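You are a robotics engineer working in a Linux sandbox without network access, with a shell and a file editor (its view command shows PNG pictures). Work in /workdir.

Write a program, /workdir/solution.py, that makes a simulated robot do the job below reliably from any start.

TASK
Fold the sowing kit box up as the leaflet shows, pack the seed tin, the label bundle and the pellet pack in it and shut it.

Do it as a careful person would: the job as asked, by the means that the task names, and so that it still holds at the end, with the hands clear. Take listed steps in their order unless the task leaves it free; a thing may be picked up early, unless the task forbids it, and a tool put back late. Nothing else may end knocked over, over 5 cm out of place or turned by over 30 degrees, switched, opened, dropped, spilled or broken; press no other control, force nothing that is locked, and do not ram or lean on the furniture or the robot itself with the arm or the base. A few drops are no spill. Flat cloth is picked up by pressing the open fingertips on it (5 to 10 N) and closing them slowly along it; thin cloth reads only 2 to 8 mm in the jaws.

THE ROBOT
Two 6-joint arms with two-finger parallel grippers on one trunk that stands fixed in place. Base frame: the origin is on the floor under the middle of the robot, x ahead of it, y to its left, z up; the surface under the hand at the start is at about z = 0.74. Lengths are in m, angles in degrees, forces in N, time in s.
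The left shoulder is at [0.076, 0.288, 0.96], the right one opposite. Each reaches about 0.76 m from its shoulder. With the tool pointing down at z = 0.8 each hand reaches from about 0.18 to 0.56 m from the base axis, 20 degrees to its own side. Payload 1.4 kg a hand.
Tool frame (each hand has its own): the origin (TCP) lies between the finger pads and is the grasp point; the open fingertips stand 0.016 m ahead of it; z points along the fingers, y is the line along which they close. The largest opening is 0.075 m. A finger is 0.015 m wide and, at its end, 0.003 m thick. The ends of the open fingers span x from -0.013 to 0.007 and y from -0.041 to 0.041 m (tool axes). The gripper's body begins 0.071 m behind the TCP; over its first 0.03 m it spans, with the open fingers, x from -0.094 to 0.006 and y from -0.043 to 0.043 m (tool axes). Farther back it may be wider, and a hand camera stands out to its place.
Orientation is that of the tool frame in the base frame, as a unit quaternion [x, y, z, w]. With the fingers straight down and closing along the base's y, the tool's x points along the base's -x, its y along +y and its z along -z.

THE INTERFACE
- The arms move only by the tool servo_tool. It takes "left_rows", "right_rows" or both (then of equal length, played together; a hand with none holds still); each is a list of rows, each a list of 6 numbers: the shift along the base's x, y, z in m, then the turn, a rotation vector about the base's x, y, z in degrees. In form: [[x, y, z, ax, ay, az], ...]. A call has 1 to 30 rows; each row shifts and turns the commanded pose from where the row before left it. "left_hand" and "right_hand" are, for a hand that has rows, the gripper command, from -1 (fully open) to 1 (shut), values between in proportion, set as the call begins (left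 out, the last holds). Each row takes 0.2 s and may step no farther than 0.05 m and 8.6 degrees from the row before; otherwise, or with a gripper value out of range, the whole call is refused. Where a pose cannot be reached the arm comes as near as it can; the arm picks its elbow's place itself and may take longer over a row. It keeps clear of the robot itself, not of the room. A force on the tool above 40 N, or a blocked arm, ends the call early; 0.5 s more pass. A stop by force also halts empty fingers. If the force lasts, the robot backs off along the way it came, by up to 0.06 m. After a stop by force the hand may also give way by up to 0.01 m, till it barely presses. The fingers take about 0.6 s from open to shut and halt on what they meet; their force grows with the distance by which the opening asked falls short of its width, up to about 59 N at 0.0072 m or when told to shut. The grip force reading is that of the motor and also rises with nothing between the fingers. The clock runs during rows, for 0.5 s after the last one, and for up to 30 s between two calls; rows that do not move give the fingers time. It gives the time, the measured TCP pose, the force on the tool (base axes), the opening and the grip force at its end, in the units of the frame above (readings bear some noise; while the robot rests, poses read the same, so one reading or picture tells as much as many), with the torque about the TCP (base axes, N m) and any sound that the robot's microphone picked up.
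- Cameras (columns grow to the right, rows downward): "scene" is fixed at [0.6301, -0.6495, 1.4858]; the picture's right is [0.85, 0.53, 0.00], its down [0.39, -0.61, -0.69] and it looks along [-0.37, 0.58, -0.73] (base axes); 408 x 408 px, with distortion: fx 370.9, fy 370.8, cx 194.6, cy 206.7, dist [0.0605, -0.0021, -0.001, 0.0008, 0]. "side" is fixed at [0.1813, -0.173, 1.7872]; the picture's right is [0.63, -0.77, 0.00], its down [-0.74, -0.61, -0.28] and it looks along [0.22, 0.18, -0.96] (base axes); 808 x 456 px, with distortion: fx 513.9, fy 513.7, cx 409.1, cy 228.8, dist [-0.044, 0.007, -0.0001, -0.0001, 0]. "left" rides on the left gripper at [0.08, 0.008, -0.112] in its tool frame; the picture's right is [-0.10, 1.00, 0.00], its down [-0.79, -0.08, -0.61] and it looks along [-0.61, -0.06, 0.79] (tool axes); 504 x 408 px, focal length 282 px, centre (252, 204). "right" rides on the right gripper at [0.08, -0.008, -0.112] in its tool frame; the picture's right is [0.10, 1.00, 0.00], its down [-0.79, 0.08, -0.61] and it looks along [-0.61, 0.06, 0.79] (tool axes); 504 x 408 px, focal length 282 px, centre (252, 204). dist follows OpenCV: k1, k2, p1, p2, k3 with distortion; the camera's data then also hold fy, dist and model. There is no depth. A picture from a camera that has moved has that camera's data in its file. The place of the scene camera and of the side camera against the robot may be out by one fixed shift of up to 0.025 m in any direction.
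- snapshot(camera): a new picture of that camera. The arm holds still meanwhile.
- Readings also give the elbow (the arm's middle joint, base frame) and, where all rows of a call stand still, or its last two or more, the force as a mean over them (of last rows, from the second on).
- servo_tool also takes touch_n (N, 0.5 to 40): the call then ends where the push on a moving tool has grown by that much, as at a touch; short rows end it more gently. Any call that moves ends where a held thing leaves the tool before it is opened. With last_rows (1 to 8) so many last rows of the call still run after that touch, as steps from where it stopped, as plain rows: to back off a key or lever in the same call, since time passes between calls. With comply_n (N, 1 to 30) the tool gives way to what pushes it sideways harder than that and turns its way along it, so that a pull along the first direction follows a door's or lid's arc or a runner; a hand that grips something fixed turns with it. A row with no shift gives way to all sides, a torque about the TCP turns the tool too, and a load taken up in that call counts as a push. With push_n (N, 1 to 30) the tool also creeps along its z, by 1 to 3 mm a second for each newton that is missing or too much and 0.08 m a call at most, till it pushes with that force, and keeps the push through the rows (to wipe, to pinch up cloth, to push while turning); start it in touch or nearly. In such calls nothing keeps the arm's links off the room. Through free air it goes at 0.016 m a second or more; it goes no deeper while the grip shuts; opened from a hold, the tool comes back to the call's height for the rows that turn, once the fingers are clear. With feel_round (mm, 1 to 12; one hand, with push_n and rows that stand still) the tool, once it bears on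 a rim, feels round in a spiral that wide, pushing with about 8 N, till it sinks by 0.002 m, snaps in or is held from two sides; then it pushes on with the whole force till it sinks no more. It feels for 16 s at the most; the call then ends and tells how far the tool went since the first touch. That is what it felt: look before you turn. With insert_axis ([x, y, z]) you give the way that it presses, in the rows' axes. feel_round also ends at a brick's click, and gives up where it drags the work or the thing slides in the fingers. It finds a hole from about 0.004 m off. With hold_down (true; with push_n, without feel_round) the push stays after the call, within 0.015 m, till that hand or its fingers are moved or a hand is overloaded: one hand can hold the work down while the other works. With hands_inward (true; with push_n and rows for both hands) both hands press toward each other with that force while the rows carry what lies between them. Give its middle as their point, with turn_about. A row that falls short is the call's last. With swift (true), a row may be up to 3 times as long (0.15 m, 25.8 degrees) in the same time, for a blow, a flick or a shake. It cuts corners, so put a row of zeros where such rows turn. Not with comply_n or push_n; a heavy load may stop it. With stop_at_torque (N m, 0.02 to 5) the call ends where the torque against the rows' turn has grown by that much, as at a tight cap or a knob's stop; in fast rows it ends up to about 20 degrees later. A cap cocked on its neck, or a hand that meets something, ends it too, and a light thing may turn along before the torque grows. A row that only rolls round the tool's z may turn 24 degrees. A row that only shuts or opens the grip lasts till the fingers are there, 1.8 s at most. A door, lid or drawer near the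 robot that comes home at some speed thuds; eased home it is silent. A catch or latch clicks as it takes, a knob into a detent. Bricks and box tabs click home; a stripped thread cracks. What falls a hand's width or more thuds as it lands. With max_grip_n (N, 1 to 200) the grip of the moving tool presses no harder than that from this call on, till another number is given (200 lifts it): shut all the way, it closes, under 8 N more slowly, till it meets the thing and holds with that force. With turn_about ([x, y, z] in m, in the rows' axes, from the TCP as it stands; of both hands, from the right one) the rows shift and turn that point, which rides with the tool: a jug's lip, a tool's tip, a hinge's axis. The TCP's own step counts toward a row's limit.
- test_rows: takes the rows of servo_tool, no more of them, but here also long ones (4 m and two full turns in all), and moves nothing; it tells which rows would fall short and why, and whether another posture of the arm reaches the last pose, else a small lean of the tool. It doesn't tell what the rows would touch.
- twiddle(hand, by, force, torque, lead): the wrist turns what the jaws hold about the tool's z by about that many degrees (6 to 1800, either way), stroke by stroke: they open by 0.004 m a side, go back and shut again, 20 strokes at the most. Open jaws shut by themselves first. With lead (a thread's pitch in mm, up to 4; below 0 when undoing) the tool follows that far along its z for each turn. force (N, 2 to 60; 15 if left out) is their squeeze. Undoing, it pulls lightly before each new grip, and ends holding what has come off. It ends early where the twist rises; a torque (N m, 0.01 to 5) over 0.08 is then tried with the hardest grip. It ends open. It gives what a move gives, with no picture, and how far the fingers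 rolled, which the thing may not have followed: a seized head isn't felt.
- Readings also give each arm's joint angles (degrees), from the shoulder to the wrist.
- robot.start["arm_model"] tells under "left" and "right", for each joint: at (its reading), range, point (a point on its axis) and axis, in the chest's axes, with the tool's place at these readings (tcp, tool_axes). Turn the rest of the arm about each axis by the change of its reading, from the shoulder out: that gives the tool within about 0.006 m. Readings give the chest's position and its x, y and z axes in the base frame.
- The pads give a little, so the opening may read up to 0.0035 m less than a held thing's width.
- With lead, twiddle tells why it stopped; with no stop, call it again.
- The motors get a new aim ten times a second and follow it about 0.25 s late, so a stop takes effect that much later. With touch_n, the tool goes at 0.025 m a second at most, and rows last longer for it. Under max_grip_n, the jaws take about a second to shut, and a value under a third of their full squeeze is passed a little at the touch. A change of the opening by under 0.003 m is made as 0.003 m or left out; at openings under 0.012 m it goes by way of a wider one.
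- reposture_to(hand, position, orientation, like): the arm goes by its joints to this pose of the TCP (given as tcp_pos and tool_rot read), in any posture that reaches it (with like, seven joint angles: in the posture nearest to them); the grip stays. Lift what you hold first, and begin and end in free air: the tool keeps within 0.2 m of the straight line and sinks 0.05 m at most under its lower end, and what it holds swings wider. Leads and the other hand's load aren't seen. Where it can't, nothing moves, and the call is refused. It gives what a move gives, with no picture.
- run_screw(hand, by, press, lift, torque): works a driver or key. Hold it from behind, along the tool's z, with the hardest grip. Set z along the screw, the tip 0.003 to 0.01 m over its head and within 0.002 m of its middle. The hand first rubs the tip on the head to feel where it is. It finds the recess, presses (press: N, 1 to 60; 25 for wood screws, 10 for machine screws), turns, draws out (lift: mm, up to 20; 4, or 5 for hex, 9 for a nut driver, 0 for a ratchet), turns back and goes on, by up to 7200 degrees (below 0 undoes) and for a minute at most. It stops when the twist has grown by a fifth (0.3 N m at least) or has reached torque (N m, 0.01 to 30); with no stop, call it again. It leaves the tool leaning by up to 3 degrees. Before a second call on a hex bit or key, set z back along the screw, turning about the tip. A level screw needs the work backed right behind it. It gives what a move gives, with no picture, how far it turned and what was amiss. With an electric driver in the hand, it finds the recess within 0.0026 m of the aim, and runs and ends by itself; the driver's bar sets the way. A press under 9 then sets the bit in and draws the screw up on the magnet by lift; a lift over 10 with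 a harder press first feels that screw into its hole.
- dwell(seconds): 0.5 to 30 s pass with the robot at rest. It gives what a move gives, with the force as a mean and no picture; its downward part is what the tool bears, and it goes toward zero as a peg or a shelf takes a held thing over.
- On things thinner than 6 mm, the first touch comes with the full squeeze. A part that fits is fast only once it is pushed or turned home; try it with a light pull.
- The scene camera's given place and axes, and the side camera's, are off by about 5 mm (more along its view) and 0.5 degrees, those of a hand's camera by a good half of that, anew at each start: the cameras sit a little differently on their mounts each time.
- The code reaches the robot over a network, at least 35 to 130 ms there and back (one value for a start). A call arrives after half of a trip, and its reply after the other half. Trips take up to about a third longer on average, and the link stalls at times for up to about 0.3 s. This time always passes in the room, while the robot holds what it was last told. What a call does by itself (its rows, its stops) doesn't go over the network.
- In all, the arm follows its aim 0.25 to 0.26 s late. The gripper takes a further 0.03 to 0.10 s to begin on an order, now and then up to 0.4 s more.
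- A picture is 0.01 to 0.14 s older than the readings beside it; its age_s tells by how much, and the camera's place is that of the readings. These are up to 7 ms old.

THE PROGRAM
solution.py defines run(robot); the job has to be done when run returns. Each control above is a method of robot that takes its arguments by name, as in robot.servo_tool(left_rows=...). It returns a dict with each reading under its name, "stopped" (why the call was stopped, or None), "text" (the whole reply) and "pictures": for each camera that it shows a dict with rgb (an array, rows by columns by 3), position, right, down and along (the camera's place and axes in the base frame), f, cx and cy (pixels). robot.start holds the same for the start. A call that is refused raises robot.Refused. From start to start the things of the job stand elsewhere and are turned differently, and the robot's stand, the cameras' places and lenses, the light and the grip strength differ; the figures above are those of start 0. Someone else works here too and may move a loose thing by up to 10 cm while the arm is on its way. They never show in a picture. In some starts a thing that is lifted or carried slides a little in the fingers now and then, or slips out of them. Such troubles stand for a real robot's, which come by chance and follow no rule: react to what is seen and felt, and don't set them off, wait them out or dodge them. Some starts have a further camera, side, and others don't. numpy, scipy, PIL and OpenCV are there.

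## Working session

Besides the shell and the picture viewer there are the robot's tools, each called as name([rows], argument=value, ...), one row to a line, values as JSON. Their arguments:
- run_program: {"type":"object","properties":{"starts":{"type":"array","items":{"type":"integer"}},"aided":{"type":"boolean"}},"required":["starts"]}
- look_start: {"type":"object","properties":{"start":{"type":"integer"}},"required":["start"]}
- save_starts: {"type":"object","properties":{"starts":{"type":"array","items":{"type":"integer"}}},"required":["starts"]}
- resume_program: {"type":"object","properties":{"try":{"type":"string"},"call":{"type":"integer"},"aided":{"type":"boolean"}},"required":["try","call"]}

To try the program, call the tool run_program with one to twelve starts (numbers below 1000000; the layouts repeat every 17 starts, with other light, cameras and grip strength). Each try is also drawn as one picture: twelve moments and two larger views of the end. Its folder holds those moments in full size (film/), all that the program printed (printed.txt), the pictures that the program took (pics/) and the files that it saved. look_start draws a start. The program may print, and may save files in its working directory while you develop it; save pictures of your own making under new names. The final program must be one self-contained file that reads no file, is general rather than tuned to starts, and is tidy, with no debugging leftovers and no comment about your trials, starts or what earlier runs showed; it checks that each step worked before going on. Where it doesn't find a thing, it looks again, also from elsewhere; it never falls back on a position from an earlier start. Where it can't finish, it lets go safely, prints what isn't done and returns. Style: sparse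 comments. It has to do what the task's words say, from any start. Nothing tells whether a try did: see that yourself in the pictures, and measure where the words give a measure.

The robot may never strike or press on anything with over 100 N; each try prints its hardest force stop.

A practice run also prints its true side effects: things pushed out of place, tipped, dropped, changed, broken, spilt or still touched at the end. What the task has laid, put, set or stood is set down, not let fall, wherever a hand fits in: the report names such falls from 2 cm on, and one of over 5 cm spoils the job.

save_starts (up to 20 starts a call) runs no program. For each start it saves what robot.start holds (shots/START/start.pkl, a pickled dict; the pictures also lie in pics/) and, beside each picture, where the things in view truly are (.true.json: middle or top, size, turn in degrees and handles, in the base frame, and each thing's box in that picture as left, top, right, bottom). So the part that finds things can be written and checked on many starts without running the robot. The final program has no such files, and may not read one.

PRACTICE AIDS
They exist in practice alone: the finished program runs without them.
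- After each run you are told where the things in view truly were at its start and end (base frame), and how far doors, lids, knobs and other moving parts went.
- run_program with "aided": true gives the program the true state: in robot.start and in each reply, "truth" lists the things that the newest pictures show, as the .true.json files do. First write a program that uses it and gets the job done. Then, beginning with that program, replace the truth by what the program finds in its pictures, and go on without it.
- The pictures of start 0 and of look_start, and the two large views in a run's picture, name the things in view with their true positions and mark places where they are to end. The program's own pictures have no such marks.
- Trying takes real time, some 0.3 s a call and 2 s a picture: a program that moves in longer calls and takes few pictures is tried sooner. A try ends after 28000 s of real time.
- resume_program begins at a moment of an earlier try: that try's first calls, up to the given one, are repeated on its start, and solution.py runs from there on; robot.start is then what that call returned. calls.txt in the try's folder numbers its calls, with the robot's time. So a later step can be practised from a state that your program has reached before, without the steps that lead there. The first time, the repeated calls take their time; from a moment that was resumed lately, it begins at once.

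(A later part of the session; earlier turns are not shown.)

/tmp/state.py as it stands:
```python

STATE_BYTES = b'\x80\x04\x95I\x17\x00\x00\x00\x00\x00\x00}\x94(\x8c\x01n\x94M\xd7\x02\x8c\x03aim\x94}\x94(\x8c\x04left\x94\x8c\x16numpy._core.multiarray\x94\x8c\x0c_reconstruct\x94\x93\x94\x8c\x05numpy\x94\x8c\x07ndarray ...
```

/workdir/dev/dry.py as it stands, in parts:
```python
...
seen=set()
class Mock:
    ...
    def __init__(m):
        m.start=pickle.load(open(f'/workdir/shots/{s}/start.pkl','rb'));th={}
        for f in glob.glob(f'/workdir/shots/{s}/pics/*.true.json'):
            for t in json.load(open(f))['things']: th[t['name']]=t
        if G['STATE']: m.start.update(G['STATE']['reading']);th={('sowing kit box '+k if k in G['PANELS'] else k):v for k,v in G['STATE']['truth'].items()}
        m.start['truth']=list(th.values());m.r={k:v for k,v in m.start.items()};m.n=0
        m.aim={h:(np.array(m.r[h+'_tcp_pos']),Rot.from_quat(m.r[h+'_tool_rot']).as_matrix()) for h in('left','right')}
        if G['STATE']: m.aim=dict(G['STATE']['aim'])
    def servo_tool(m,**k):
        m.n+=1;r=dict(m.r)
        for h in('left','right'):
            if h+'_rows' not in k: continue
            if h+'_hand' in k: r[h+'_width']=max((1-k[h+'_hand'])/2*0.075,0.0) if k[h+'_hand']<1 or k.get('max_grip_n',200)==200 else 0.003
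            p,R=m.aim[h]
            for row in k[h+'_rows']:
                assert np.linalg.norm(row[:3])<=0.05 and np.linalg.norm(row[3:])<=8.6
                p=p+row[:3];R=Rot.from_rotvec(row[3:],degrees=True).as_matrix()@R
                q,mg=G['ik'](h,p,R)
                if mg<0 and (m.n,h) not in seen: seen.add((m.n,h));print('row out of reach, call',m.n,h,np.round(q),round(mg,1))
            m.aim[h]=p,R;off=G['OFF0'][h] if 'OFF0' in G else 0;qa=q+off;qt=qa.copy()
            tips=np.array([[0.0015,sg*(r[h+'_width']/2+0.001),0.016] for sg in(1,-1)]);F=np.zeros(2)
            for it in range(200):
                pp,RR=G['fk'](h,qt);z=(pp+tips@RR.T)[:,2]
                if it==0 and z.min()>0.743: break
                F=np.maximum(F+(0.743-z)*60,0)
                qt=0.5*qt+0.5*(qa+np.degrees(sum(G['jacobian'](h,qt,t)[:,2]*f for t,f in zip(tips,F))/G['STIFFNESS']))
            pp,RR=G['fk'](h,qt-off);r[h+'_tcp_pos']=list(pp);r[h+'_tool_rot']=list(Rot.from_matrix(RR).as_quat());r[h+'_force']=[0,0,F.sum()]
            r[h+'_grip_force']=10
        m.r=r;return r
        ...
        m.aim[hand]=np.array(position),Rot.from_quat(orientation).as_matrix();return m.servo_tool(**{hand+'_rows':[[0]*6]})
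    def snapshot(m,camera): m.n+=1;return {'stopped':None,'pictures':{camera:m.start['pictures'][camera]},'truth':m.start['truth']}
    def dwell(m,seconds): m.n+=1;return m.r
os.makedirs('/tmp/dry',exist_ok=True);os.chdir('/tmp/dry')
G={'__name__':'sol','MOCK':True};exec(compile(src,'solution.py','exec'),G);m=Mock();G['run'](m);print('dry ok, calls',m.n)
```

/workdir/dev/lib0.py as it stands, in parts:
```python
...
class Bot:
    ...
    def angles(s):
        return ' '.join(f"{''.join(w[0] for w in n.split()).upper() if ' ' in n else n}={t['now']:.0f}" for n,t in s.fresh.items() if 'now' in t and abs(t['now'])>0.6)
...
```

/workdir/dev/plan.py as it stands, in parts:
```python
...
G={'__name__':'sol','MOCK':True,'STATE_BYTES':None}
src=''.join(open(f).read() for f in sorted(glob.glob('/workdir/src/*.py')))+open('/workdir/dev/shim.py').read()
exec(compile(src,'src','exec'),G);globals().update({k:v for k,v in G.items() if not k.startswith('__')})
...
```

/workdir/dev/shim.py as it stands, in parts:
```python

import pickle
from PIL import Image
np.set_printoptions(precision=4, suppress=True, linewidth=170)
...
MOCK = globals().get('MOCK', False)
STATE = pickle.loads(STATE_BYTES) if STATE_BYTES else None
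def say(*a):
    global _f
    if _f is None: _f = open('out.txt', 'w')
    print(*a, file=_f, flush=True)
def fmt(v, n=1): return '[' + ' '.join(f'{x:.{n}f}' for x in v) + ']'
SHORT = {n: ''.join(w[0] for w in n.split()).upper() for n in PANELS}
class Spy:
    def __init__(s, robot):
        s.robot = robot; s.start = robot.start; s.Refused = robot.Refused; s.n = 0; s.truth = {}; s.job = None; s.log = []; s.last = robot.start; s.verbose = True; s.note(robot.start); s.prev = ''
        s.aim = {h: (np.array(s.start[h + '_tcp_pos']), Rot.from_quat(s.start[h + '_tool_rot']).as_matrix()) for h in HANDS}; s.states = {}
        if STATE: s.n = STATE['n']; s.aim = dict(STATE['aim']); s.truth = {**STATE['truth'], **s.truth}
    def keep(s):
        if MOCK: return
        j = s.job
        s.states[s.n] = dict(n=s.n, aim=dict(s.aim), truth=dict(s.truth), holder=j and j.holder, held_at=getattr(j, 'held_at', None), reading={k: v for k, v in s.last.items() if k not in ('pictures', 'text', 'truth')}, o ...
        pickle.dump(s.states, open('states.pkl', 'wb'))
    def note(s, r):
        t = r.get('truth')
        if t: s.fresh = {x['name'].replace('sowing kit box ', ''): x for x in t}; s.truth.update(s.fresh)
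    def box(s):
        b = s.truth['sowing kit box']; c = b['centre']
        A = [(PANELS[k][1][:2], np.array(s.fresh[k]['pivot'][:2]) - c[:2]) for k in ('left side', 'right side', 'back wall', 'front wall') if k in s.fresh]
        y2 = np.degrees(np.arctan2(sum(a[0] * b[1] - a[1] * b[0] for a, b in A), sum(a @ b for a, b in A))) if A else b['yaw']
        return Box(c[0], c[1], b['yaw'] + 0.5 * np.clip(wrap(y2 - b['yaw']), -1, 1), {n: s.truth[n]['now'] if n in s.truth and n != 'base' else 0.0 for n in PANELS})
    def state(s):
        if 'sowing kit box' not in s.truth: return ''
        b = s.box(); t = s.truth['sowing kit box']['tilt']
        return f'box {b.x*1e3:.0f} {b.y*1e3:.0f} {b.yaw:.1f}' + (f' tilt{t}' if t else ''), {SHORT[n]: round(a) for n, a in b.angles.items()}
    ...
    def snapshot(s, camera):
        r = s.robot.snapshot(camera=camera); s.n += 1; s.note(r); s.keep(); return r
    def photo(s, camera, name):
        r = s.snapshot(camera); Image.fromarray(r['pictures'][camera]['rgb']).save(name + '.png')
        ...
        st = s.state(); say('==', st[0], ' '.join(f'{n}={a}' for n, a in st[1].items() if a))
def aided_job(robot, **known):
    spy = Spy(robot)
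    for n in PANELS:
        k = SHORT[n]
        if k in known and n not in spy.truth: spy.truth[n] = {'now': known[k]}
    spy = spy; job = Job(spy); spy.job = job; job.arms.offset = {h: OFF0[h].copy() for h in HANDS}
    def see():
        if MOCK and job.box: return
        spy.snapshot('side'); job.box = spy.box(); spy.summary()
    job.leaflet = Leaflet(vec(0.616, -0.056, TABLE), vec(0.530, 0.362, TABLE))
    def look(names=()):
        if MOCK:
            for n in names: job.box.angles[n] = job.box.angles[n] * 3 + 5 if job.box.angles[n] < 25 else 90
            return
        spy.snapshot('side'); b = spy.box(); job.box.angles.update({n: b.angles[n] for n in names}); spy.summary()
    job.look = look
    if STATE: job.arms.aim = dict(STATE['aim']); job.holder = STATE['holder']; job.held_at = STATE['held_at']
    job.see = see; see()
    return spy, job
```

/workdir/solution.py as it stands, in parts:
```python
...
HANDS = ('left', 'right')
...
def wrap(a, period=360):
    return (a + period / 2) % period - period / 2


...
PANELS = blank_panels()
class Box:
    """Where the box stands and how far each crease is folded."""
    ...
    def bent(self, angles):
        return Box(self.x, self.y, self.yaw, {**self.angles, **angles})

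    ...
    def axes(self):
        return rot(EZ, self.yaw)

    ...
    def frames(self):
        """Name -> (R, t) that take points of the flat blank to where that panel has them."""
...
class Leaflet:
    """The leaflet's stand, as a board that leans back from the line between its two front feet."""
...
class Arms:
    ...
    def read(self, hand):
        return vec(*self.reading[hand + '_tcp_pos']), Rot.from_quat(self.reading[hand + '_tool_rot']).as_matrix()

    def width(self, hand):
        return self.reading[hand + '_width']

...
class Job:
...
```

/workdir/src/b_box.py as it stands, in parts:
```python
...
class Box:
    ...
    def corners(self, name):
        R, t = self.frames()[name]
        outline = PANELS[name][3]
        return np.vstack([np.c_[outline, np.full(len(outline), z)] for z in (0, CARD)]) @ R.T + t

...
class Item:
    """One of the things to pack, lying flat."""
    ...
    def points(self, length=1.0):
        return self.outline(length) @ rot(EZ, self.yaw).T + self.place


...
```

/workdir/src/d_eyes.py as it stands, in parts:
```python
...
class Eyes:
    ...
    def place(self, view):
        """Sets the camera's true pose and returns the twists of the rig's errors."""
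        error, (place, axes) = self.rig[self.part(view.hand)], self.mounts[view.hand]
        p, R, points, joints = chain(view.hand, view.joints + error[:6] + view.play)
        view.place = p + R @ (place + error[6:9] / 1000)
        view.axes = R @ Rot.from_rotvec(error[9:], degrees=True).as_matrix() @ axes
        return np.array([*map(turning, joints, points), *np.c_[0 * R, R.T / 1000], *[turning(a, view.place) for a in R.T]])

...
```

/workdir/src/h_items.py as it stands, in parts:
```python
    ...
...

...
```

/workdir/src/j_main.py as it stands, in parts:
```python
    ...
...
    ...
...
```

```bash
        for roll, press in ((-4, 5), (0, 7), (4, 7), (6, 8), (0, 7), (-4, 7), (-8, 3)):
            self.bear(hand, [solve(hand, place, rot(axis, roll) @ R[-1], NOSE, -press * EZ)] * 2, np.zeros(3))
        R = rot(axis, -8) @ R[-1]
        place = arms.point(hand, NOSE) + 0.003 * EZ
        arms.move(hand, solve(hand, place, R, NOSE))
        arms.jaws(hand, 0.035)
        arms.move(hand, [solve(hand, place + h * EZ, R, NOSE) for h in (0.03, 0.08)], step=0.015)
        self.box, self.seated = self.box.but(front_wall=90, wall_top=78, inner_wall=102), False

    def seat_front(self):
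        """Presses on top of the rolled wall, so that its tabs click home."""
        box, options = self.box, []
        place = box.world(vec(0, -0.072, 0.052))
        for hand, azimuth, tilt, spin in itertools.product(HANDS, range(0, 360, 45), (0, 10, 20), (90, 270)):
            R = box.axes @ leaning(azimuth, tilt, spin)
            q, margin = ik(hand, place - R @ NOSE, R)
            keywords = dict(width=0, other=arm_spheres(OTHER[hand], PARK[OTHER[hand]], WIDE))
            options.append((0.3 * tilt + max(25 - most_press(hand, q, NOSE), 0), hand, q[None], margin, keywords, (hand, R)))
        hand, R = self.choose(options, 'the top of the front wall')
        self.take_hold((hand, place, R, NOSE, 6))
        for press in (12, 19, 26):
            self.arms.move(hand, pressing(hand, self.holder[1], R, NOSE, press), step=0.012)
        self.box, self.seated = box.but(front_wall=90, wall_top=87, inner_wall=92), True
''')
s=s.replace('''        self.let_go()
        self.park(OTHER[hand])
        self.travel(hand, at(place + 0.06''','''        self.park(OTHER[hand])
        self.travel(hand, at(place + 0.06''')
s=s.replace('''for h, share in ((0.006, 1), (0.012, 0.6), (0.03, 0.2), (0.07, 0))])
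''','''for h, share in ((0.006, 1), (0.012, 0.6), (0.03, 0.2), (0.07, 0))])
        self.box = box.bent({name: 17})
''')
open(p,'w').write(s)

p='src/g_lid.py';s=open(p).read()
s=re.sub(r'self\.take_hold\(stance, .*\)','self.take_hold(stance)',s)
s=s.replace("        yield\n","").replace("raise Trouble('no way","raise OutOfReach('no way")
s=s.replace("        self.let_go()\n        for hand in HANDS:","        for hand in HANDS:")
s=s.replace("        self.let_go()\n        self.travel(other,","        self.park(hand)\n        self.travel(other,")
s=s.replace('''        arms.move(hand, solve(hand, places[k] - 0.07 * R[k][:, 2], R[k], point[k]))
''','''        arms.move(hand, solve(hand, places[k] - 0.07 * R[k][:, 2], R[k], point[k]))
        self.box = self.box.but(back_wall=7, lid=14)
''')
s=s.replace('''        self.bear(hand, solve(hand, back, R, NOSE), np.zeros(3), step=0.025)
''','''        self.bear(hand, solve(hand, back, R, NOSE), np.zeros(3), step=0.025)
        self.box = self.box.but(back_wall=34, lid=24)
''')
s=s.replace("max(angles['lid'], 46), 62))","max(angles['lid'], 46), 60))")
s=s.rstrip('\n')+'''
        self.box = box.but(back_wall=88, lid=94, lid_flap=86, left_lid_wing=92, right_lid_wing=92)
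'''
s=s.replace("        options = [(worth(a[0]) + worth(b[0]) - a[1] - b[1], a[6], b[6]) for a in backs for b in fronts if a[2] != b[2]]\n","        options = [(worth(a[0]) + worth(b[0]) - a[1] - b[1], a[6], b[6]) for a in backs for b in fronts if a[2] != b[2] and min(a[0], b[0]) > 0]\n        if not options:\n            raise OutOfReach('no way to reach the lid with both hands')\n")
open(p,'w').write(s)
P
cat > src/h_items.py <<'E'

    def grasps(self, item):
        """Ways to take a thing across its width: the tool's axes in its frame and the tool's point at its middle."""
        turn, lean, flip = grid(range(0, 180, 20) if item.round else [0], (0, 15, -15, 30, -30, 40, -40, 48, -48), (1, -1))
        R = vec(*[rot(EZ, t) @ astride(EY, 0, a, f) for t, a, f in zip(turn, lean, flip)])
        depth = (0.008 - 0.0055 * np.abs(sind(lean))) / cosd(lean)
        return R, np.c_[0 * lean - 0.001, 0 * lean, TIP - depth], np.abs(lean)

    def plan_carry(self, item, goals):
        """The best hand, grasp and goal. Goals are (cost, place, yaw)."""
        costs, places, yaws = map(np.array, zip(*goals))
        R, points, leans = self.grasps(item)
        slabs, best, result = raised([self.box]), -np.inf, None

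        def merits(hand, q, margin, width):
            return worth(np.minimum(margin - 3, self.rooms(hand, q, width, slabs)))

        for hand in HANDS:
            axes = rot(EZ, item.yaw) @ R
            start = merits(hand, *ik(hand, item.place + GRASP - apply(axes, points), axes), min(item.size[1] + 0.03, WIDE)) - 0.2 * leans
            for i in np.argsort(-start)[:24]:
                if start[i] + 20 - costs.min() <= best:
                    break
                turns = wrap(yaws - item.yaw)
                axes = rot(EZ, yaws) @ R[i]
                q, margin = ik(hand, places + GRASP - axes @ points[i], axes)
                k = np.argsort(np.where(margin > 6, costs + 0.02 * np.abs(turns), np.inf))[:80]
                total = start[i] + merits(hand, q[k], margin[k], item.size[1] + 0.012) - costs[k] - 0.02 * np.abs(turns[k])
                if total.max() > best:
                    best, n = total.max(), k[np.argmax(total)]
                    result = hand, R[i], points[i], Item(item.name, places[n], yaws[n])
        return result

    def carry_path(self, hand, item, goal, R, point):
        """The lowest way from where a thing lies to above its goal."""
        heights, slabs = vec(0.012, 0.036, 0.064, 0.09, 0.13, 0.19), raised([self.box])
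        things = slabs + [other.slab() for name, other in self.items.items() if name != item.name]
        across = unit(np.cross(goal.place - item.place, EZ) + 1e-6)
        vias = [(item.place + goal.place) / 2 + d * across for d in (0, -0.07, 0.07, -0.14, 0.14)]
        vias += [self.box.world(vec(x, y, 0)) for x, y in ((-0.14, 0), (0.14, 0), (0, -0.14), (-0.15, 0.08), (0.15, 0.08))]
        best, result, turn = np.inf, None, wrap(goal.yaw - item.yaw)
        for via, turn in itertools.product(vias, (turn, turn - 360 * np.sign(turn))[:1 + (abs(turn) > 90)]):
            knots = [item.place, via, goal.place]
            way = np.vstack([np.linspace(a, b, int(np.linalg.norm(b - a) / 0.012) + 8) for a, b in zip(knots, knots[1:])])
            frames = rot(EZ, item.yaw + turn * np.minimum(np.linspace(0, 1.3, len(way)), 1))[:, None]
            places = way[:, None] * (1, 1, 0) + (TABLE + heights[:, None]) * EZ
            q, margin = ik(hand, places + GRASP - frames @ R @ point, frames @ R)
            load = places[..., None, :] + item.outline() @ np.swapaxes(frames, -1, -2)
            free = (margin > 2) & (self.rooms(hand, q, item.size[1], slabs) > 0) & (slab_gap(load, things) > 0.011)
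            free &= self.leaflet.gap(np.concatenate([load, 0 * load[..., :1]], -1)) > 0.01
            level = np.maximum.accumulate(np.r_[free.argmax(1)[1:], free[-1].argmax()])
            cost = (heights[level] + 0.02).sum() * np.linalg.norm(np.diff(way, axis=0), axis=1).mean()
            if free[np.arange(len(way)), level].all() and cost < best:
                best, result = cost, q[np.arange(len(way)), level]
        if result is None:
            raise OutOfReach(f'no way to carry the {item.name}')
        return result

    def carry(self, name, goals):
        arms, item = self.arms, self.items[name]
        self.taken = name
        plan = self.plan_carry(item, goals)
        if plan is None:
            return self.pull(item)
        hand, R, point, goal = plan
        say('carry', name, hand, fmt(-(rot(EZ, item.yaw) @ R)[:, 2], 2), 'to', fmt(goal.place * 1e3, 0), round(goal.yaw))
        self.carry_path(hand, item, goal, R, point)
        self.park(OTHER[hand])
        axes, width = rot(EZ, item.yaw) @ R, item.size[1]
        self.travel(hand, moved(hand, solve(hand, item.place + GRASP, axes, point), 0.08 * EZ), min(width + 0.035, WIDE))
        item = self.look_again(hand, item)
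        axes, path = rot(EZ, item.yaw) @ R, self.carry_path(hand, item, goal, R, point)
        lead = arms.settle(hand, item.place + GRASP + 0.025 * EZ, axes, point, 0.002)
        arms.move(hand, solve(hand, item.place + GRASP + lead, axes, point), step=0.01)
        lead = arms.settle(hand, item.place + GRASP, axes, point, 0.002, lead)
        held = arms.jaws(hand, 0, GRIP)
        say('  held', round(held * 1e3, 1))
        if abs(held - width) > 0.007:
            raise Trouble(f'the {name} is not in the jaws')
        axes = rot(EZ, goal.yaw) @ R
        arms.move(hand, path, step=0.025, carry=True)
        above = np.r_[goal.place[:2], fk(hand, path[-1])[0][2] + (axes @ point)[2]]
        lead = arms.settle(hand, above, axes, point, 0.002, carry=True)
        arms.move(hand, solve(hand, goal.place + GRASP + lead + 0.008 * EZ, axes, point), step=0.012, carry=True)
        lead = arms.settle(hand, goal.place + GRASP + 0.005 * EZ, axes, point, 0.002, lead, carry=True)
        arms.move(hand, solve(hand, goal.place + GRASP + lead, axes, point, -2 * EZ), step=0.005)
        self.items[name] = goal
        arms.jaws(hand, held + 0.012)
        here = solve(hand, arms.point(hand, point), axes, point)
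        arms.move(hand, [moved(hand, here, h * EZ) for h in (0.02, 0.05, 0.08)], step=0.02)

    def look_again(self, hand, item):
        """Makes sure, from just above it, that a thing still lies where it was seen."""
        self.arms.move(hand, [self.arms.aimed(hand)])
        seen = self.find([self.eyes.take(hand)], item.name)
        if seen is None:
            del self.items[item.name]
            raise Trouble(f'the {item.name} is gone')
        seen.yaw = item.yaw + (0 if item.round else wrap(seen.yaw - item.yaw, 180))
        self.items[item.name] = seen
        if np.linalg.norm(seen.place - item.place) > 0.025 or abs(seen.yaw - item.yaw) > 15:
            raise Trouble(f'the {item.name} has moved')
        return seen

    def pull(self, item):
        """Draws a thing that cannot be grasped where it lies toward a hand, under a fingertip."""
        arms, options = self.arms, []
        swing, tilt, spin = grid((-20, 0, 20), (0, 20, 35, 45, 52, 58, 63), range(0, 360, 30))
        for hand, along, bearing in itertools.product(HANDS, (0, -0.25, 0.25), (0, -30, 30, -60, 60)):
            place = Item(item.name, item.place, item.yaw).place + item.size[2] * EZ + along * item.size[0] * rot(EZ, item.yaw)[:, 0]
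            toward = np.degrees(np.arctan2(*(shoulder(hand) - place)[1::-1]))
            way = np.linspace(0, 0.1, 4)[:, None] * rot(EZ, toward + bearing)[:, 0]
            others = [other.slab() for other in self.items.values() if other.name != item.name] + self.box.slabs()
            if slab_gap((item.points() + way[1:, None]).reshape(-1, 3), others) > 0.005:
                R = leaning(toward + swing, tilt, spin)
                q, margin = ik(hand, (place + way)[:, None] - R @ NOSE, R)
                keywords = dict(width=0, slabs=raised([self.box]), other=arm_spheres(OTHER[hand], PARK[OTHER[hand]], WIDE))
                options += [(0.1 * (tilt[i] + abs(bearing)) + 20 * abs(along), hand, q[:, i], margin[:, i].min(), keywords,
                             (hand, R[i], place, way[-1])) for i in range(len(R))]
        hand, R, place, way = self.choose(options, 'the ' + item.name)
        say('pull', item.name, hand, fmt(-R[:, 2], 2), fmt(place * 1e3, 0), fmt(way * 1e3, 0))
        point = vec(low_corner(R), 0, TIP)
        self.park(OTHER[hand])
        self.travel(hand, moved(hand, solve(hand, place, R, point), 0.05 * EZ), 0)
        lead = arms.settle(hand, place + 0.008 * EZ, R, point, 0.003)
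        arms.move(hand, [solve(hand, place + lead + t * way, R, point, -3 * EZ) for t in np.linspace(0, 1, 6)], step=0.01)
        arms.move(hand, [solve(hand, place + way + h * EZ, R, point) for h in (0.01, 0.06)], step=0.02)
        self.items[item.name] = Item(item.name, item.place + way, item.yaw)

    def workspace(self):
        """Points that the blank covers on its way home, with those that the fingers need round it there."""
        box, home = self.box, self.home
        way = vec(home.x - box.x, home.y - box.y, wrap(home.yaw - box.yaw))
        card = np.vstack([MARKS[name][0][::3] for name in PANELS] + [MARKS[name][2] for name in PANELS])
        around = grid(np.arange(-0.14, 0.15, 0.02), np.arange(-0.19, 0.34, 0.02), [0]).T
        return np.vstack([Box(*(vec(box.x, box.y, box.yaw) + t * way)).world(card) for t in np.linspace(0, 1, 8)] + [home.world(around)])

    def on_table(self, points):
        """How far inside the table's edge each point lies."""
        return -(points[..., :2] @ self.table[:, :2].T + self.table[:, 2]).max(-1)

    def in_the_way(self, item):
        return cdist(item.points()[:, :2], self.workspace()[:, :2]).min() < 0.012

    def put_aside(self, name):
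        item, workspace, goals = self.items[name], self.workspace()[:, :2], []
        others = np.vstack([other.points()[:, :2] for other in self.items.values() if other.name != name] + [[[0, 0]]])
        for x, y, yaw in grid(np.arange(0.24, 0.62, 0.02), np.arange(-0.5, 0.51, 0.02), (0, 90)[:2 - item.round]).T:
            there = Item(name, (x, y, TABLE), yaw)
            points = there.points()[:16]
            if self.on_table(points).min() > 0.015 and cdist(points[:, :2], others).min() > 0.04:
                room = cdist(points[:, :2], workspace).min()
                reach = min(np.linalg.norm((there.place - shoulder(h))[:2]) for h in HANDS)
                if room > 0.022:
                    cost = 15 * np.linalg.norm(there.place - item.place) + 150 * (max(0.04 - room, 0) + max(reach - 0.46, 0))
                    cost += 25 * np.linalg.norm(there.place - self.home.world(vec(0, 0, 0)))
                    goals += [(cost, there.place, yaw + a) for a in (range(0, 360, 45) if item.round else (0, 180))]
        if not goals:
            raise OutOfReach(f'no place to put the {name} aside')
        self.carry(name, goals)

    def packed(self, name):
        return name in self.items and (np.abs(self.box.local(self.items[name].place)[:2]) < 0.072).all()

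    def pack(self, name):
        item, (x, y, yaw), goals = self.items[name], PLACES[name], []
        inside = [other.slab() for other in self.items.values() if other.name != name]
        for dx, dy, turn in grid((0, -0.03, 0.03, -0.06, 0.06), (0, -0.03, 0.03, -0.06), range(0, 360, 30 if item.round else 90)).T:
            there = Item(name, self.box.world(vec(x + dx, y + dy, CARD)), self.box.yaw + yaw + turn)
            if (np.abs(self.box.local(there.points())[:, :2]) < (0.07, 0.064)).all() and slab_gap(there.points(), inside) > 0.002:
                goals.append((500 * np.hypot(dx, dy) + 30 * (not item.round and turn % 180 > 0), there.place, there.yaw))
        if not goals:
            raise OutOfReach(f'no place in the box for the {name}')
        self.carry(name, goals)
E
cat > src/i_look.py <<'E'

    def view(self, hand, target, azimuth, elevation, distance, heading=0, width=0):
        """Takes a picture of a place from about this direction."""
        swing, rise, share, spin = grid((0, -15, 15, -30, 30), (0, -8, 8, 16), (1, 0.9, 0.8, 0.7), range(-45, 46, 15))
        frame = leaning(azimuth + swing, 90 - elevation - rise, heading + spin)
        R = frame @ rot(EY, 21)
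        q, margin = ik(hand, target - frame[..., 2] * (distance * share)[:, None] - R @ self.eyes.mounts[hand][0], R)
        cost = 0.15 * np.abs(swing) + 0.4 * np.abs(rise) + 40 * (1 - share) + 0.1 * np.abs(spin)
        keywords = dict(width=WIDE, slabs=self.box.slabs(), tip=-0.1)
        q = self.choose([(c, hand, a[None], m + 8 * (m > 6), keywords, a) for c, a, m in zip(cost, q, margin)], 'a viewpoint')
        self.travel(hand, q, width, rest=2)
        return self.eyes.take(hand)

    def find(self, views, name):
        def allowed(place):
            return self.on_table(place) > -0.04 and self.leaflet.gap(np.r_[place, 0][None]) > 0

        return self.eyes.spot(views, name, self.box, allowed)

    def note_items(self, views):
        for name in SIZES:
            seen = self.find(views, name)
            if seen:
                self.items[name] = seen
            elif name in self.items and not self.packed(name):
                uv = [(v, v.project(self.items[name].points(0.6)[16:])) for v in views]
                if any(sample(v.table.astype('f4'), at).mean() > 0.7 for v, at in uv):
                    del self.items[name]

    def survey(self):
        """Finds the blank, the errors of arms and cameras, the table, the leaflet and the things."""
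        eyes, views = self.eyes, []
        for hand in HANDS:
            self.park(OTHER[hand])
            y = 0.04 + 0.2 * SIDE[hand]
            first = View(hand, self.arms.robot.start['pictures'][hand], eyes.mounts[hand], WIDE, np.zeros(2, 'f4'))
            views += [self.view(hand, vec(0.44, y, TABLE), 180, 65, 0.45, 0, WIDE), self.view(hand, vec(0.56, y, TABLE), 180, 55, 0.52, 0, WIDE)]
            eyes.sight_fingers(views[-2:] + [first])
            views += [self.view(hand, vec(0.4, y + d, TABLE), 180, 82, 0.4, heading) for d, heading in ((0.08, 80), (-0.08, -80))]
        for view in views:
            eyes.place(view)
        self.box, score = eyes.locate(views[::4] + views[2::4], self.box, (0.16, 0.3), 180, 0.02)
        say('locate', round(score, 2))
        self.park('left')
        views.append(self.view('right', self.box.world(vec(0, 0.02, 0)), -110, 55, 0.42, 45))
        self.box = eyes.calibrate(views[:4] + views[:3:-1], self.box)
        self.table = find_table(views, self.box)
        self.leaflet = find_leaflet(views) or self.leaflet
        self.note_items(views)
        self.home = self.homes()[0]

    def homes(self):
        """Poses in which both hands get at all of the box, and no flap ends just at the table's edge."""
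        yaw, y = (0, -0.04) if abs(self.box.yaw) < 90 else (180, 0.06)
        xs = np.arange(0.1, 0.45, 0.002)
        near = xs[np.argmax(self.on_table(np.c_[xs, 0 * xs + y]) > 0)]
        x = max(near + 0.15, 0.385) if near < 0.28 else max(near + 0.1, 0.385)
        return [Box(x + dx, y + dy, yaw + turn) for dx, dy, turn in ((0, 0, 0), (0, 0.03, 0), (-0.012, -0.02, 0), (0, 0, 10), (0, 0, -10))]

    def calibrate(self):
        """Refines the errors of arms and cameras where the work is done."""
        views = []
        for hand in HANDS:
            self.park(OTHER[hand])
            middle = self.box.world(vec(0, 0.06, 0)) + 0.08 * SIDE[hand] * EY
            for azimuth, elevation, distance, heading in ((180, 70, 0.38, 0), (100, 55, 0.3, -70), (-110, 65, 0.3, 70), (150, 80, 0.27, 0)):
                views.append(self.view(hand, middle, SIDE[hand] * azimuth, elevation, distance, SIDE[hand] * heading))
        self.box, self.calibrated = self.eyes.calibrate(views, self.box), True

    def look(self, changed=(), loose=()):
        """Finds the box, these creases and the things anew."""
        self.let_go()
        self.taken = None
        names = list(changed) + list(loose) or list(PANELS)
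        corners = np.vstack([self.box.corners(n) for c in names for n in family(c)])
        target = (corners.min(0) + corners.max(0)) / 2
        views = []
        for hand in sorted(HANDS, key=lambda h: self.arms.pose(h)[0][2]):
            views.append(self.view(hand, target, 125 * SIDE[hand], 52, 0.4))
        self.box = self.eyes.track(views, self.box, list(changed), list(loose))
        self.note_items(views)

    def search(self, name):
        """Looks all over the table for a thing."""
        for hand, x, y, heading in (('right', 0.5, -0.2, 0), ('right', 0.4, -0.25, 80), ('right', 0.62, -0.15, -40), ('right', 0.35, -0.1, -80),
                                    ('left', 0.45, 0.2, 0), ('left', 0.4, 0.35, 80), ('left', 0.55, 0.05, -60)):
            self.park(OTHER[hand])
            self.note_items([self.view(hand, vec(x, y, TABLE), 180, 90 - 70 * (x - 0.2), 0.45, heading)])
            if name in self.items:
                return
E
cat > src/j_main.py <<'E'

    def go_home(self):
        flat = [n for n in self.box.flat() if n != 'wall top']
        spots = [s for n, s in DRAG_SPOTS if n in flat and self.on_table(vec(self.box.world(vec(*s, 0)), self.home.world(vec(*s, 0)))).min() > 0.012]
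        self.shift(vec(self.home.x, self.home.y, self.home.yaw), spots)

    def astray(self):
        return max(abs(self.box.x - self.home.x) / 0.006, abs(self.box.y - self.home.y) / 0.015, abs(wrap(self.box.yaw - self.home.yaw)) / 3)

    def steps(self):
        """What is still to do, in order: what it is called, the action, the creases it changes and those it may stir."""
        a, do = self.box.angles, functools.partial
        sides = [('left', -1), ('right', 1)]
        walls = ['left side', 'right side']
        rolled = a['front wall'] > 80 and a['wall top'] + a['inner wall'] > 160
        if a['back wall'] + a['lid'] > 170:
            return
        for name in SIZES:
            if name not in self.items:
                yield f'find the {name}', do(self.search, name), None, None
            if not self.packed(name) and a['lid'] < 8 and self.in_the_way(self.items[name]):
                yield f'put the {name} aside', do(self.put_aside, name), [], []
        if self.astray() > (4 if self.calibrated else 1) and a['lid'] < 8:
            yield 'slide the box within reach', self.go_home, [], []
        if not self.calibrated:
            yield 'measure the blank', self.calibrate, None, None
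        if not rolled:
            for name in walls:
                if a[name] < 11:
                    yield f'lift the {name}', do(self.lift_edge, name, [0, 0.03, -0.03]), [name], []
            for word, s in sides:
                name, holds = f'{word} side', [(s * x, y) for y in (0.03, -0.03, 0.06, -0.06, 0.1, -0.1) for x in (-0.01, -0.04)]
                if a[name] < 65:
                    yield f'fold the {name} up', do(self.fold_over, name, 168, [0, 0.03, -0.03], holds), family(name), []
            if a['wall top'] + a['inner wall'] < 11:
                yield 'lift the inner wall', do(self.lift_edge, 'inner wall', [0, 0.02, -0.02]), ['inner wall'], FRONT[:1]
            for end, holds in (('front', [(0, 0.06), (0, 0.1), (0, 0.15), (0, 0.2)]), ('back', [(0, -0.1), (0, -0.15)])):
                for word, _ in sides:
                    name = f'{word} {end} ear'
                    if a[name] < 62:
                        yield f'turn the {name} in', do(self.fold_ear, name, 155, holds), [name], [f'{word} side']
            for stage in ('before', 'after'):
                for name in walls:
                    if a[name] < 84:
                        yield f'push the {name} upright', do(self.right_side, name, INSIDE + [(0, 0.15), (0, -0.1)]), [], family(name)
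                if a['front wall'] < 30:
                    yield 'fold the front wall up', do(self.raise_front, INSIDE), ['front wall', 'inner wall'], walls
            yield 'roll the front wall over the ears', do(self.roll_front, INSIDE), FRONT, walls
        if not self.seated:
            yield 'click the tabs home', self.seat_front, [], FRONT
        if a['back wall'] + a['lid'] < 12:
            for word, s in sides:
                name = f'{word} lid wing'
                if a[name] < 11:
                    yield f'lift the {name}', do(self.lift_edge, name, [-s * 0.013, s * 0.012]), [name], []
            if a['lid flap'] < 11:
                yield 'lift the lid flap', do(self.lift_edge, 'lid flap', [0, 0.02, -0.02]), ['lid flap'], []
            for word, s in sides:
                name, holds = f'{word} lid wing', [(s * x, y) for y in (0.135, 0.16, 0.11) for x in (-0.06, -0.035, 0)]
                if a[name] < 90:
                    yield f'fold the {name} in', do(self.fold_over, name, 176, [-s * 0.013, s * 0.012], holds), [name], []
            if a['lid flap'] < 45:
                yield 'fold the lid flap in', do(self.fold_over, 'lid flap', 120, [0, 0.03, -0.03], [(0, 0.14), (0, 0.16), (0, 0.11)]), ['lid flap'], []
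            yield 'lift the lid', do(self.lift_lid, FLOOR), ['back wall', 'lid'], ['lid flap']
        if a['back wall'] < 22:
            yield 'fold the back wall up', do(self.raise_back, FLOOR), ['back wall', 'lid'], ['lid flap']
        for name in SIZES:
            if not self.packed(name):
                yield f'pack the {name}', do(self.pack, name), [], ['base']
        yield 'shut the lid', self.shut_lid, ['back wall', 'lid'], ['lid flap']

    def recover(self):
        """Lets go of whatever the hands hold and takes them up out of the way."""
        arms = self.arms
        arms.fleeing, self.holder = True, None
        for hand in HANDS:
            with contextlib.suppress(Trouble):
                q = arms.joints(hand)
                p, R = fk(hand, q)
                arms.move(hand, q, step=0.02)
                if arms.reading[hand + '_grip_force'] > 4 and arms.width(hand) > 0.002:
                    arms.jaws(hand, min(arms.width(hand) + 0.012, WIDE))
                if p[2] < TABLE + 0.12:
                    back = moved(hand, q, -0.05 * R[:, 2])
                    arms.move(hand, [back, moved(hand, back, 0.05 * EZ)], step=0.015)
        for hand in HANDS:
            with contextlib.suppress(Trouble):
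                self.park(hand)
        arms.fleeing = False

    def work(self):
        self.survey()
        tries = collections.Counter()
        while step := next(self.steps(), None):
            self.doing, action, changed, loose = step
            tries[self.doing] += 1
            if tries[self.doing] > 6:
                raise Trouble('six tries failed')
            say('STEP', self.doing, tries[self.doing])
            try:
                action()
            except OutOfReach as trouble:
                say('REACH', trouble)
                if self.astray() < 1:
                    self.home = self.homes()[tries[self.doing] % 5]
                self.go_home()
                changed, loose = [], []
            except Trouble as trouble:
                say('TROUBLE', trouble)
                self.recover()
            if changed is not None:
                self.look(changed, [n for n in loose if n != 'base'])
        for hand in HANDS:
            self.park(hand)


def run(robot):
    job = Job(robot)
    try:
        job.work()
    except Trouble as trouble:
        job.recover()
        print(f'Not done: could not {job.doing} ({trouble}), nor what follows it.')
E
python - <<'P'
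p='/workdir/src/e_job.py';s=open(p).read()
s=s.replace('''

def astride(''','''GRASP = vec(0, 0, 0.012)
GRIP = 18
INSIDE = [(0, 0.04), (0.03, 0.04), (-0.03, 0.04), (0, 0.1)]
FLOOR = [(0, -0.015), (0, -0.03), (0, 0), (0.02, -0.02), (-0.02, -0.02)]
DRAG_SPOTS = [('base', (0, 0)), ('lid', (0, 0.2)), ('front wall', (0, -0.1)), ('inner wall', (0, -0.155)), ('lid', (0, 0.25)),
              ('back wall', (0, 0.1)), ('lid', (0.05, 0.2)), ('lid', (-0.05, 0.2)), ('base', (0.04, -0.02)), ('base', (-0.04, -0.02))]
PLACES = {'seed tin': (-0.034, 0, 0), 'label bundle': (0, 0.047, 0), 'pellet pack': (0.03, -0.004, 90)}


def astride(''',1)
s=s.replace("self.seated, self.calibrated = False, False","self.seated, self.calibrated, self.doing = False, False, 'find the box'")
s=s.replace("def travel(self, hand, goal, width=None):","def travel(self, hand, goal, width=None, rest=0):")
s=s.replace("arms.move(hand, best[1], width,","arms.move(hand, np.vstack([best[1]] + [goal] * rest), width,")
open(p,'w').write(s)
p='/workdir/src/c_arms.py';s=open(p).read()
s=s.replace("point, tolerance=0.0012):","point, tolerance=0.0012, lead=0, **options):").replace("        lead = np.zeros(3)\n        for _ in range(5):\n            self.move(hand, solve(hand, where + lead, R, point), step=0.015)","        for _ in range(5):\n            self.move(hand, solve(hand, where + lead, R, point), step=0.015, **options)").replace("lead += 0.6 * error","lead = lead + 0.6 * error")
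open(p,'w').write(s)
p='/workdir/src/a_kin.py';s=open(p).read()
s=s.replace("import functools\n","import collections\nimport contextlib\nimport functools\n")
open(p,'w').write(s)
P
```

```text
(no output)
```

```bash
cd /workdir && cp dev/shim.py dev/shim_old.py && python - <<'P'
s=open('dev/shim.py').read()
a=s.index('def aided_job')
s=s[:a]+'''OPT = dict(trust=True, until=None, verbose=True)
def plain(j):
    e = j.eyes
    return dict(box=(j.box.x, j.box.y, j.box.yaw, dict(j.box.angles)), home=j.home and (j.home.x, j.home.y, j.home.yaw), table=j.table,
                leaflet=(j.leaflet.middle - j.leaflet.half * j.leaflet.axes[:, 1], j.leaflet.middle + j.leaflet.half * j.leaflet.axes[:, 1]),
                items={n: (i.place, i.yaw) for n, i in j.items.items()}, flags=(j.seated, j.calibrated), offset=dict(j.arms.offset),
                eyes=(e.rig, e.known, e.certainty, dict(e.tints), e.mounts), adrift=dict(j.arms.adrift))
def restore(j, d):
    j.box = Box(*d['box']); j.home = d['home'] and Box(*d['home']); j.table = d['table']; j.leaflet = Leaflet(*d['leaflet'])
    j.items = {n: Item(n, *v) for n, v in d['items'].items()}; j.seated, j.calibrated = d['flags']; j.arms.offset = dict(d['offset'])
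    e = j.eyes; e.rig, e.known, e.certainty, e.tints, e.mounts = d['eyes']; j.arms.adrift = dict(d['adrift'])
def record(kind, **k):
    if not MOCK: pickle.dump(dict(kind=kind, **k), open('rec.pkl', 'ab'))
class Stop(Exception): pass
class DevJob(Job):
    def __init__(j, robot):
        j.spy = spy = Spy(robot); spy.verbose = OPT['verbose']; j.shots = []; j.seen = {}
        if STATE and 'left' not in spy.start.get('pictures', {}) or STATE: spy.start = {**spy.start, 'pictures': pickle.loads(STATE['pictures'])}
        Job.__init__(j, spy); spy.job = j
        if MOCK: robot.job = j
        take = j.eyes.take
        def taking(hand):
            v = take(hand); r = spy.shot; p = dict(r['pictures'][hand]); p['rgb'] = cv2.imencode('.png', np.asarray(p['rgb']))[1].tobytes()
            j.shots.append((hand, p, j.arms.width(hand))); j.seen.update(spy.fresh if r.get('truth') else {}); return v
        j.eyes.take = taking
        if STATE: restore(j, STATE['job']); j.arms.aim = dict(STATE['aim']); j.holder = STATE['holder']; j.held_at = STATE['held_at']
    def noted(j, kind, fn, *a, **extra):
        j.shots, j.seen = [], {}; before = plain(j); t = time.process_time()
        try: return fn(j, *a)
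        finally:
            record(kind, n=j.spy.n, doing=j.doing, before=before, after=plain(j), shots=j.shots, truth=dict(j.spy.truth), seen=list(j.seen), **extra)
            b = j.box; o = f'{kind.upper()} #{j.spy.n} t{j.spy.last["t"]:.0f} cpu{time.process_time() - t:.1f} box {b.x*1e3:.0f} {b.y*1e3:.0f} {b.yaw:.1f}'
            if 'sowing kit box' in j.spy.truth and not MOCK:
                T = j.spy.box(); o += f' err {(b.x-T.x)*1e3:.1f} {(b.y-T.y)*1e3:.1f} {wrap(b.yaw-T.yaw):.1f}'
                o += ' ' + ' '.join(f"{SHORT[n]}={T.angles[n]:.0f}" + ('' if n in j.seen else '?') + (f'({b.angles[n]-T.angles[n]:+.0f})' if abs(b.angles[n]-T.angles[n]) > 1.5 else '') for n in PANELS if max(abs(T.angles[n]), abs(b.angles[n])) > 1.5)
                for n, i in j.items.items():
                    if n in j.seen and (kind != 'look' or np.linalg.norm(i.place[:2] - j.seen[n]['centre'][:2]) > 0.006): o += f" {n[-6:]}{fmt((i.place[:2] - j.seen[n]['centre'][:2]) * 1e3, 0)}" + ('' if i.round else f"{wrap(i.yaw - j.seen[n]['yaw'], 180):.0f}")
                if OPT['trust'] and kind == 'look': j.box = b.bent({n: T.angles[n] for n in PANELS if n in j.seen})
            else: o += ' ' + ' '.join(f'{SHORT[n]}={a:.0f}' for n, a in b.angles.items() if abs(a) > 1.5)
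            say(o, *[f'MISSING {n}' for n in SIZES if n not in j.items]); j.spy.keep()
    def survey(j):
        if STATE: return
        j.noted('survey', Job.survey); d = plain(j)
        xs = np.arange(0.1, 0.45, 0.002); ys = np.arange(-0.7, 0, 0.002)
        say('  leaflet', *[fmt(p[:2], 3) for p in d['leaflet']], 'near', round(xs[np.argmax(j.on_table(np.c_[xs, 0 * xs]) > 0)], 3), 'right', round(ys[np.argmax(j.on_table(np.c_[0 * ys + 0.42, ys]) > 0)], 3), 'home', fmt(d['home'], 3), 'rig', *[fmt(r[:6]) for r in j.eyes.rig.reshape(2, 12)])
    def calibrate(j):
        j.noted('calibrate', Job.calibrate); say('  rig', *[fmt(r) for r in j.eyes.rig.reshape(2, 12)])
    def look(j, changed=(), loose=()): j.noted('look', Job.look, changed, loose, changed=list(changed), loose=list(loose))
    def look_again(j, hand, item): return j.noted('hover', Job.look_again, hand, item, name=item.name)
    def search(j, name): j.noted('search', Job.search, name, name=name)
    def steps(j):
        for step in Job.steps(j):
            if OPT['until'] and re.search(OPT['until'], step[0]): raise Stop
            yield step
def run(robot):
    job = DevJob(robot)
    try: job.work(); say('DONE')
    except Stop: say('STOPPED')
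    except Trouble as trouble:
        say('FAILED', job.doing, trouble); job.recover()
    except Exception:
        import traceback; say('CRASH', traceback.format_exc())
        if MOCK: raise
'''
s=s.replace("import pickle\n","import pickle, time\n")
a=s.index("    def keep(s):");b=s.index("    def note(s, r):")
s=s[:a]+'''    def keep(s):
        if MOCK: return
        j = s.job
        if not hasattr(s, 'pics'): s.pics = pickle.dumps({h: {k: v for k, v in s.start['pictures'][h].items() if k != 'rgb'} for h in HANDS})
        pickle.dump(dict(n=s.n, aim=dict(s.aim), truth=dict(s.truth), holder=j.holder, held_at=j.held_at, pictures=s.pics, job=plain(j),
                         reading={k: v for k, v in s.last.items() if k not in ('pictures', 'text', 'truth')}), open('states.pkl', 'ab'))
'''+s[b:]
s=s.replace("s.n += 1; s.note(r); s.keep(); return r\n    def photo","s.n += 1; s.note(r); s.shot = r; s.keep(); return r\n    def photo")
s=s.replace("s.truth = {}; s.job","s.truth = {}; s.fresh = {}; s.job")
open('dev/shim.py','w').write(s)

s=open('dev/dry.py').read()
s=s.replace("    def snapshot(m,camera): m.n+=1;return {'stopped':None,'pictures':{camera:m.start['pictures'][camera]},'truth':m.start['truth']}\n",'''    def snapshot(m,camera):
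        import cv2
        m.n+=1;j=m.job;h=camera;p,R=np.array(m.r[h+'_tcp_pos']),Rot.from_quat(m.r[h+'_tool_rot']).as_matrix();mp,mR=j.eyes.mounts[h]
        A=R@mR;pic=dict(position=p+R@mp,right=A[:,0],down=A[:,1],along=A[:,2],f=282.3,cx=252.0,cy=204.0)
        p,R=G['fk'](h,G['ik'](h,p,R)[0]+G['OFF0'][h]);eye,A=p+R@mp,R@mR
        im=np.full((408,504,3),(190,185,170),'u1');T={t['name']:t for t in m.start['truth']}
        def poly(P,c):
            l=(np.array(P,float)-eye)@A;l=np.vstack([np.linspace(a,b,30) for a,b in zip(l,np.roll(l,1,0))]);l=l[l[:,2]>0.02]
            if len(l)>2: cv2.fillConvexPoly(im,cv2.convexHull(((l[:,:2]/l[:,2:]*282.3+(251.5,203.5))*16).astype('i4')),c,cv2.LINE_AA,4)
        poly([(.2,-.48,.74),(.85,-.48,.74),(.85,.6,.74),(.2,.6,.74)],(105,120,130))
        poly([(.616,-.056,.74),(.53,.362,.74),(.625,.38,1.0),(.71,-.036,1.0)],(235,230,215))
        b=j.box if j.home else G['Box'](*json.load(open('/workdir/dev/poses.json'))[s])
        for n in sorted(G['PANELS'],key=lambda n:-np.linalg.norm(b.corners(n).mean(0)-eye)):
            k=0.72+0.2*abs(b.frames()[n][0][2,2])+0.08*abs(b.frames()[n][0][0,2]);poly(b.corners(n),(215*k,172*k,118*k))
        for n in G['SIZES']:
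            i=j.items[n] if j.home and n in j.items else G['Item'](n,(*m.things[n]['centre'][:2],.74),m.things[n]['yaw'])
            poly(i.points(),{'s':(30,110,55),'l':(230,195,130),'p':(215,195,60)}[n[0]])
            if n[0]=='l': poly(i.points(0.22),(215,70,40))
            if n[0]=='s': poly((i.points()[16:]-i.place-(0,0,.02))*0.85+i.place+(0,0,.02),(235,230,215))
        for sg in (-1,1):
            F=G['finger_points'](m.r[h+'_width'])[1:];F=F[F[:,1]*sg>=0];poly(p+F@R.T,(60,58,55))
        pic['rgb']=im;cv2.imwrite(f'/tmp/dry/{m.n%10}.png',im[...,::-1])
        return {'stopped':None,'pictures':{camera:pic}}
''')
s=s.replace("        if G['STATE']: m.start.update(","        m.things=dict(th)\n        for n in G['SIZES']: m.things.setdefault(n,dict(centre=[.4,-.33],yaw=0))\n        if G['STATE']: m.start.update(")
s=s.replace("else 0.003\n","else (G['SIZES'][m.job.taken][1] if m.job.taken else 0.003)\n")
open('dev/dry.py','w').write(s)
P
cat > mk <<'E'
#!/bin/bash
# mk 'python options' [start] [run call]
export OMP_NUM_THREADS=1 OPENBLAS_NUM_THREADS=1
cd /workdir; python - "$3" "$4" > /tmp/state.py <<'P'
import sys,glob,pickle
b=None
if sys.argv[1]:
    f=open(glob.glob(f'runs/{sys.argv[1]}*/states.pkl')[0],'rb')
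    try:
        while True:
            d=pickle.load(f)
            if d['n']==int(sys.argv[2]): b=pickle.dumps(d)
    except EOFError: pass
    assert b
print('\nSTATE_BYTES =',repr(b))
P
cat src/*.py /tmp/state.py dev/shim.py > solution.py
if [ -f "$1" ]; then cat "$1" >> solution.py; else echo "$1" >> solution.py; fi
if [ "$2" != "-" ]; then python dev/dry.py ${2:-0}; else python -m py_compile solution.py; fi
E
time ./mk '' 0; grep -v '^#\|^      err' /tmp/dry/out.txt | cut -c1-200 | head -60
```

```text
row out of reach, call 474 left [-23.  78.  14.  90.  -3. -64.] -2.3
row out of reach, call 475 left [-23.  74.  14.  90.  -3. -64.] -1.6
dry ok, calls 753
locate 1.16
SURVEY #22 t0 cpu4.6 box 403 94 0.3 
  leaflet [0.605 -0.053] [0.524 0.363] near 0.202 right -0.474 home [0.385 -0.040 0.000] rig [-0.3 0.0 0.1 0.0 2.0 -3.1] [0.4 0.5 0.5 0.1 -1.6 -2.7]
STEP put the label bundle aside 1
carry label bundle right [-0.00 -0.00 1.00] to [480 -280 740] 180
HOVER #26 t0 cpu0.0 box 403 94 0.3 
  held 20.0
LOOK #43 t0 cpu0.2 box 399 94 0.4 
STEP slide the box within reach 1
shift 71.1 left (0, 0.25) [-0.00 -0.00 1.00] right (0, -0.155) [-0.00 -0.00 1.00]
LOOK #68 t0 cpu0.2 box 382 -40 -0.0 
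STEP measure the blank 1
CALIBRATE #88 t0 cpu1.1 box 381 -40 -0.1 
  rig [-0.4 -0.1 0.2 -0.2 2.0 -3.2 -1.5 -1.8 0.8 -0.0 0.1 -0.2] [0.4 0.3 0.5 0.2 -1.7 -2.7 -0.8 0.0 -1.2 0.2 0.2 -0.0]
STEP lift the left side 1
lift left side right 1 0 42 [-72.5 -30.0 3.0]
  shut 3.0 expected 57.8
LOOK #101 t0 cpu0.6 box 377 -41 -0.1 LS=18
STEP lift the right side 1
lift right side right -1 -10 48 [72.5 -30.0 3.0]
  shut 3.0 expected 57.8
LOOK #115 t0 cpu0.5 box 377 -41 -0.1 LS=18 RS=16
STEP fold the left side up 1
left side right 1 0 -0.03 -25 hold left [40.0 30.0 3.0] [-0.00 0.67 0.74]
LOOK #137 t0 cpu1.2 box 373 -42 -0.2 LS=95 RS=16
STEP fold the right side up 1
right side right -1 -30 0 -10 hold left [-10.0 100.0 3.0] [-0.18 0.18 0.97]
LOOK #151 t0 cpu1.0 box 373 -42 -0.1 LS=95 RS=93
STEP lift the inner wall 1
lift inner wall right -1 -10 48 [-20.0 -128.0 3.0]
  shut 3.0 expected 49.8
LOOK #165 t0 cpu0.6 box 369 -44 -0.2 IW=17 LS=95 RS=93
STEP turn the left front ear in 1
left front ear right 270.0 30.0 270.0 0.45 hold left [0.0 60.0 3.0] [-0.00 -0.00 1.00]
   contact [39 39 37 8 6 6 6 6 6] [12 11 8 5 5 5 5 5 5]
LOOK #192 t0 cpu0.6 box 365 -45 -0.3 IW=17 LS=98 LFE=86 RS=93
STEP turn the right front ear in 1
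right front ear right 270.0 15.0 0.0 0.0 hold left [0.0 60.0 3.0] [0.00 0.26 0.97]
   contact [10 32 36 35 34 40 42 43 43] [5 8 11 10 7 7 15 20 23]
LOOK #221 t0 cpu0.6 box 363 -45 -0.3 IW=17 LS=98 LFE=86 RS=92 RFE=85
STEP turn the left back ear in 1
left back ear left 90.0 30.0 60.0 0.0 hold right [0.0 -100.0 3.0] [-0.00 -0.26 0.97]
   contact [26 31 38 9 6 6 6 6 7] [15 9 7 4 5 5 5 5 5]
LOOK #252 t0 cpu0.6 box 359 -46 -0.4 IW=17 LS=100 LFE=86 LBE=85 RS=92 RFE=85
STEP slide the box within reach 2
shift 71.1 left (0, 0.25) [-0.00 -0.00 1.00] right (-0.04, -0.02) [-0.00 -0.00 1.00]
LOOK #272 t0 cpu0.2 box 381 -40 -0.1 IW=17 LS=100 LFE=86 LBE=85 RS=92 RFE=85
STEP turn the right back ear in 1
right back ear left 0.0 0.0 30.0 0.0 hold right [0.0 -100.0 3.0] [-0.00 -0.26 0.97]
   contact [35 37 35 36 37 37 36 42 43] [10 10 11 14 15 14 11 15 21]
LOOK #302 t0 cpu0.5 box 379 -40 -0.1 IW=17 LS=100 LFE=86 LBE=85 RS=91 RFE=85 RBE=84
STEP fold the front wall up 1
front right -1 0 hold left [-0.0 100.0 3.0] [-0.26 -0.00 0.97]
LOOK #327 t0 cpu0.8 box 375 -42 -0.1 FW=47 WT=5 IW=19 LS=101 LFE=86 LBE=85 RS=90 RFE=85 RBE=84
STEP put the seed tin aside 1
carry seed tin right [-0.21 -0.16 0.97] to [460 -340 740] 0
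HOVER #331 t0 cpu0.0 box 375 -42 -0.1 FW=47 WT=5 IW=19 LS=101 LFE=86 LBE=85 RS=90 RFE=85 RBE=84
  held 53.0
LOOK #349 t0 cpu0.2 box 372 -42 0.0 FW=47 WT=5 IW=19 LS=101 LFE=86 LBE=85 RS=90 RFE=85 RBE=84
STEP roll the front wall over the ears 1
real	1m3.784s
user	1m1.661s
sys	0m1.513s
```

```bash
cd /workdir && python - <<'P'
import json,math
p=json.load(open('dev/poses.json'));print(p[0])
if abs(p[0][2])<1: json.dump([[x,y,math.degrees(a)] for x,y,a in p],open('dev/poses.json','w'))
P
./mk "OPT.update(until='lift the')" 0; cat > ss <<'E'
#!/bin/bash
# short logs of the given runs
for r in "$@"; do d=$(ls -d /workdir/runs/$r* | tail -1); echo "=== $(basename $d)"; grep -E '^[^# ]|^  [a-z]|stopped|CRASH|Error|File' $d/out.txt | cut -c1-${W:-190}; done
E
chmod +x ss
```

```text
[0.4061915660542023, 0.09265365211891309, 0.2864470659332445]
dry ok, calls 89
```

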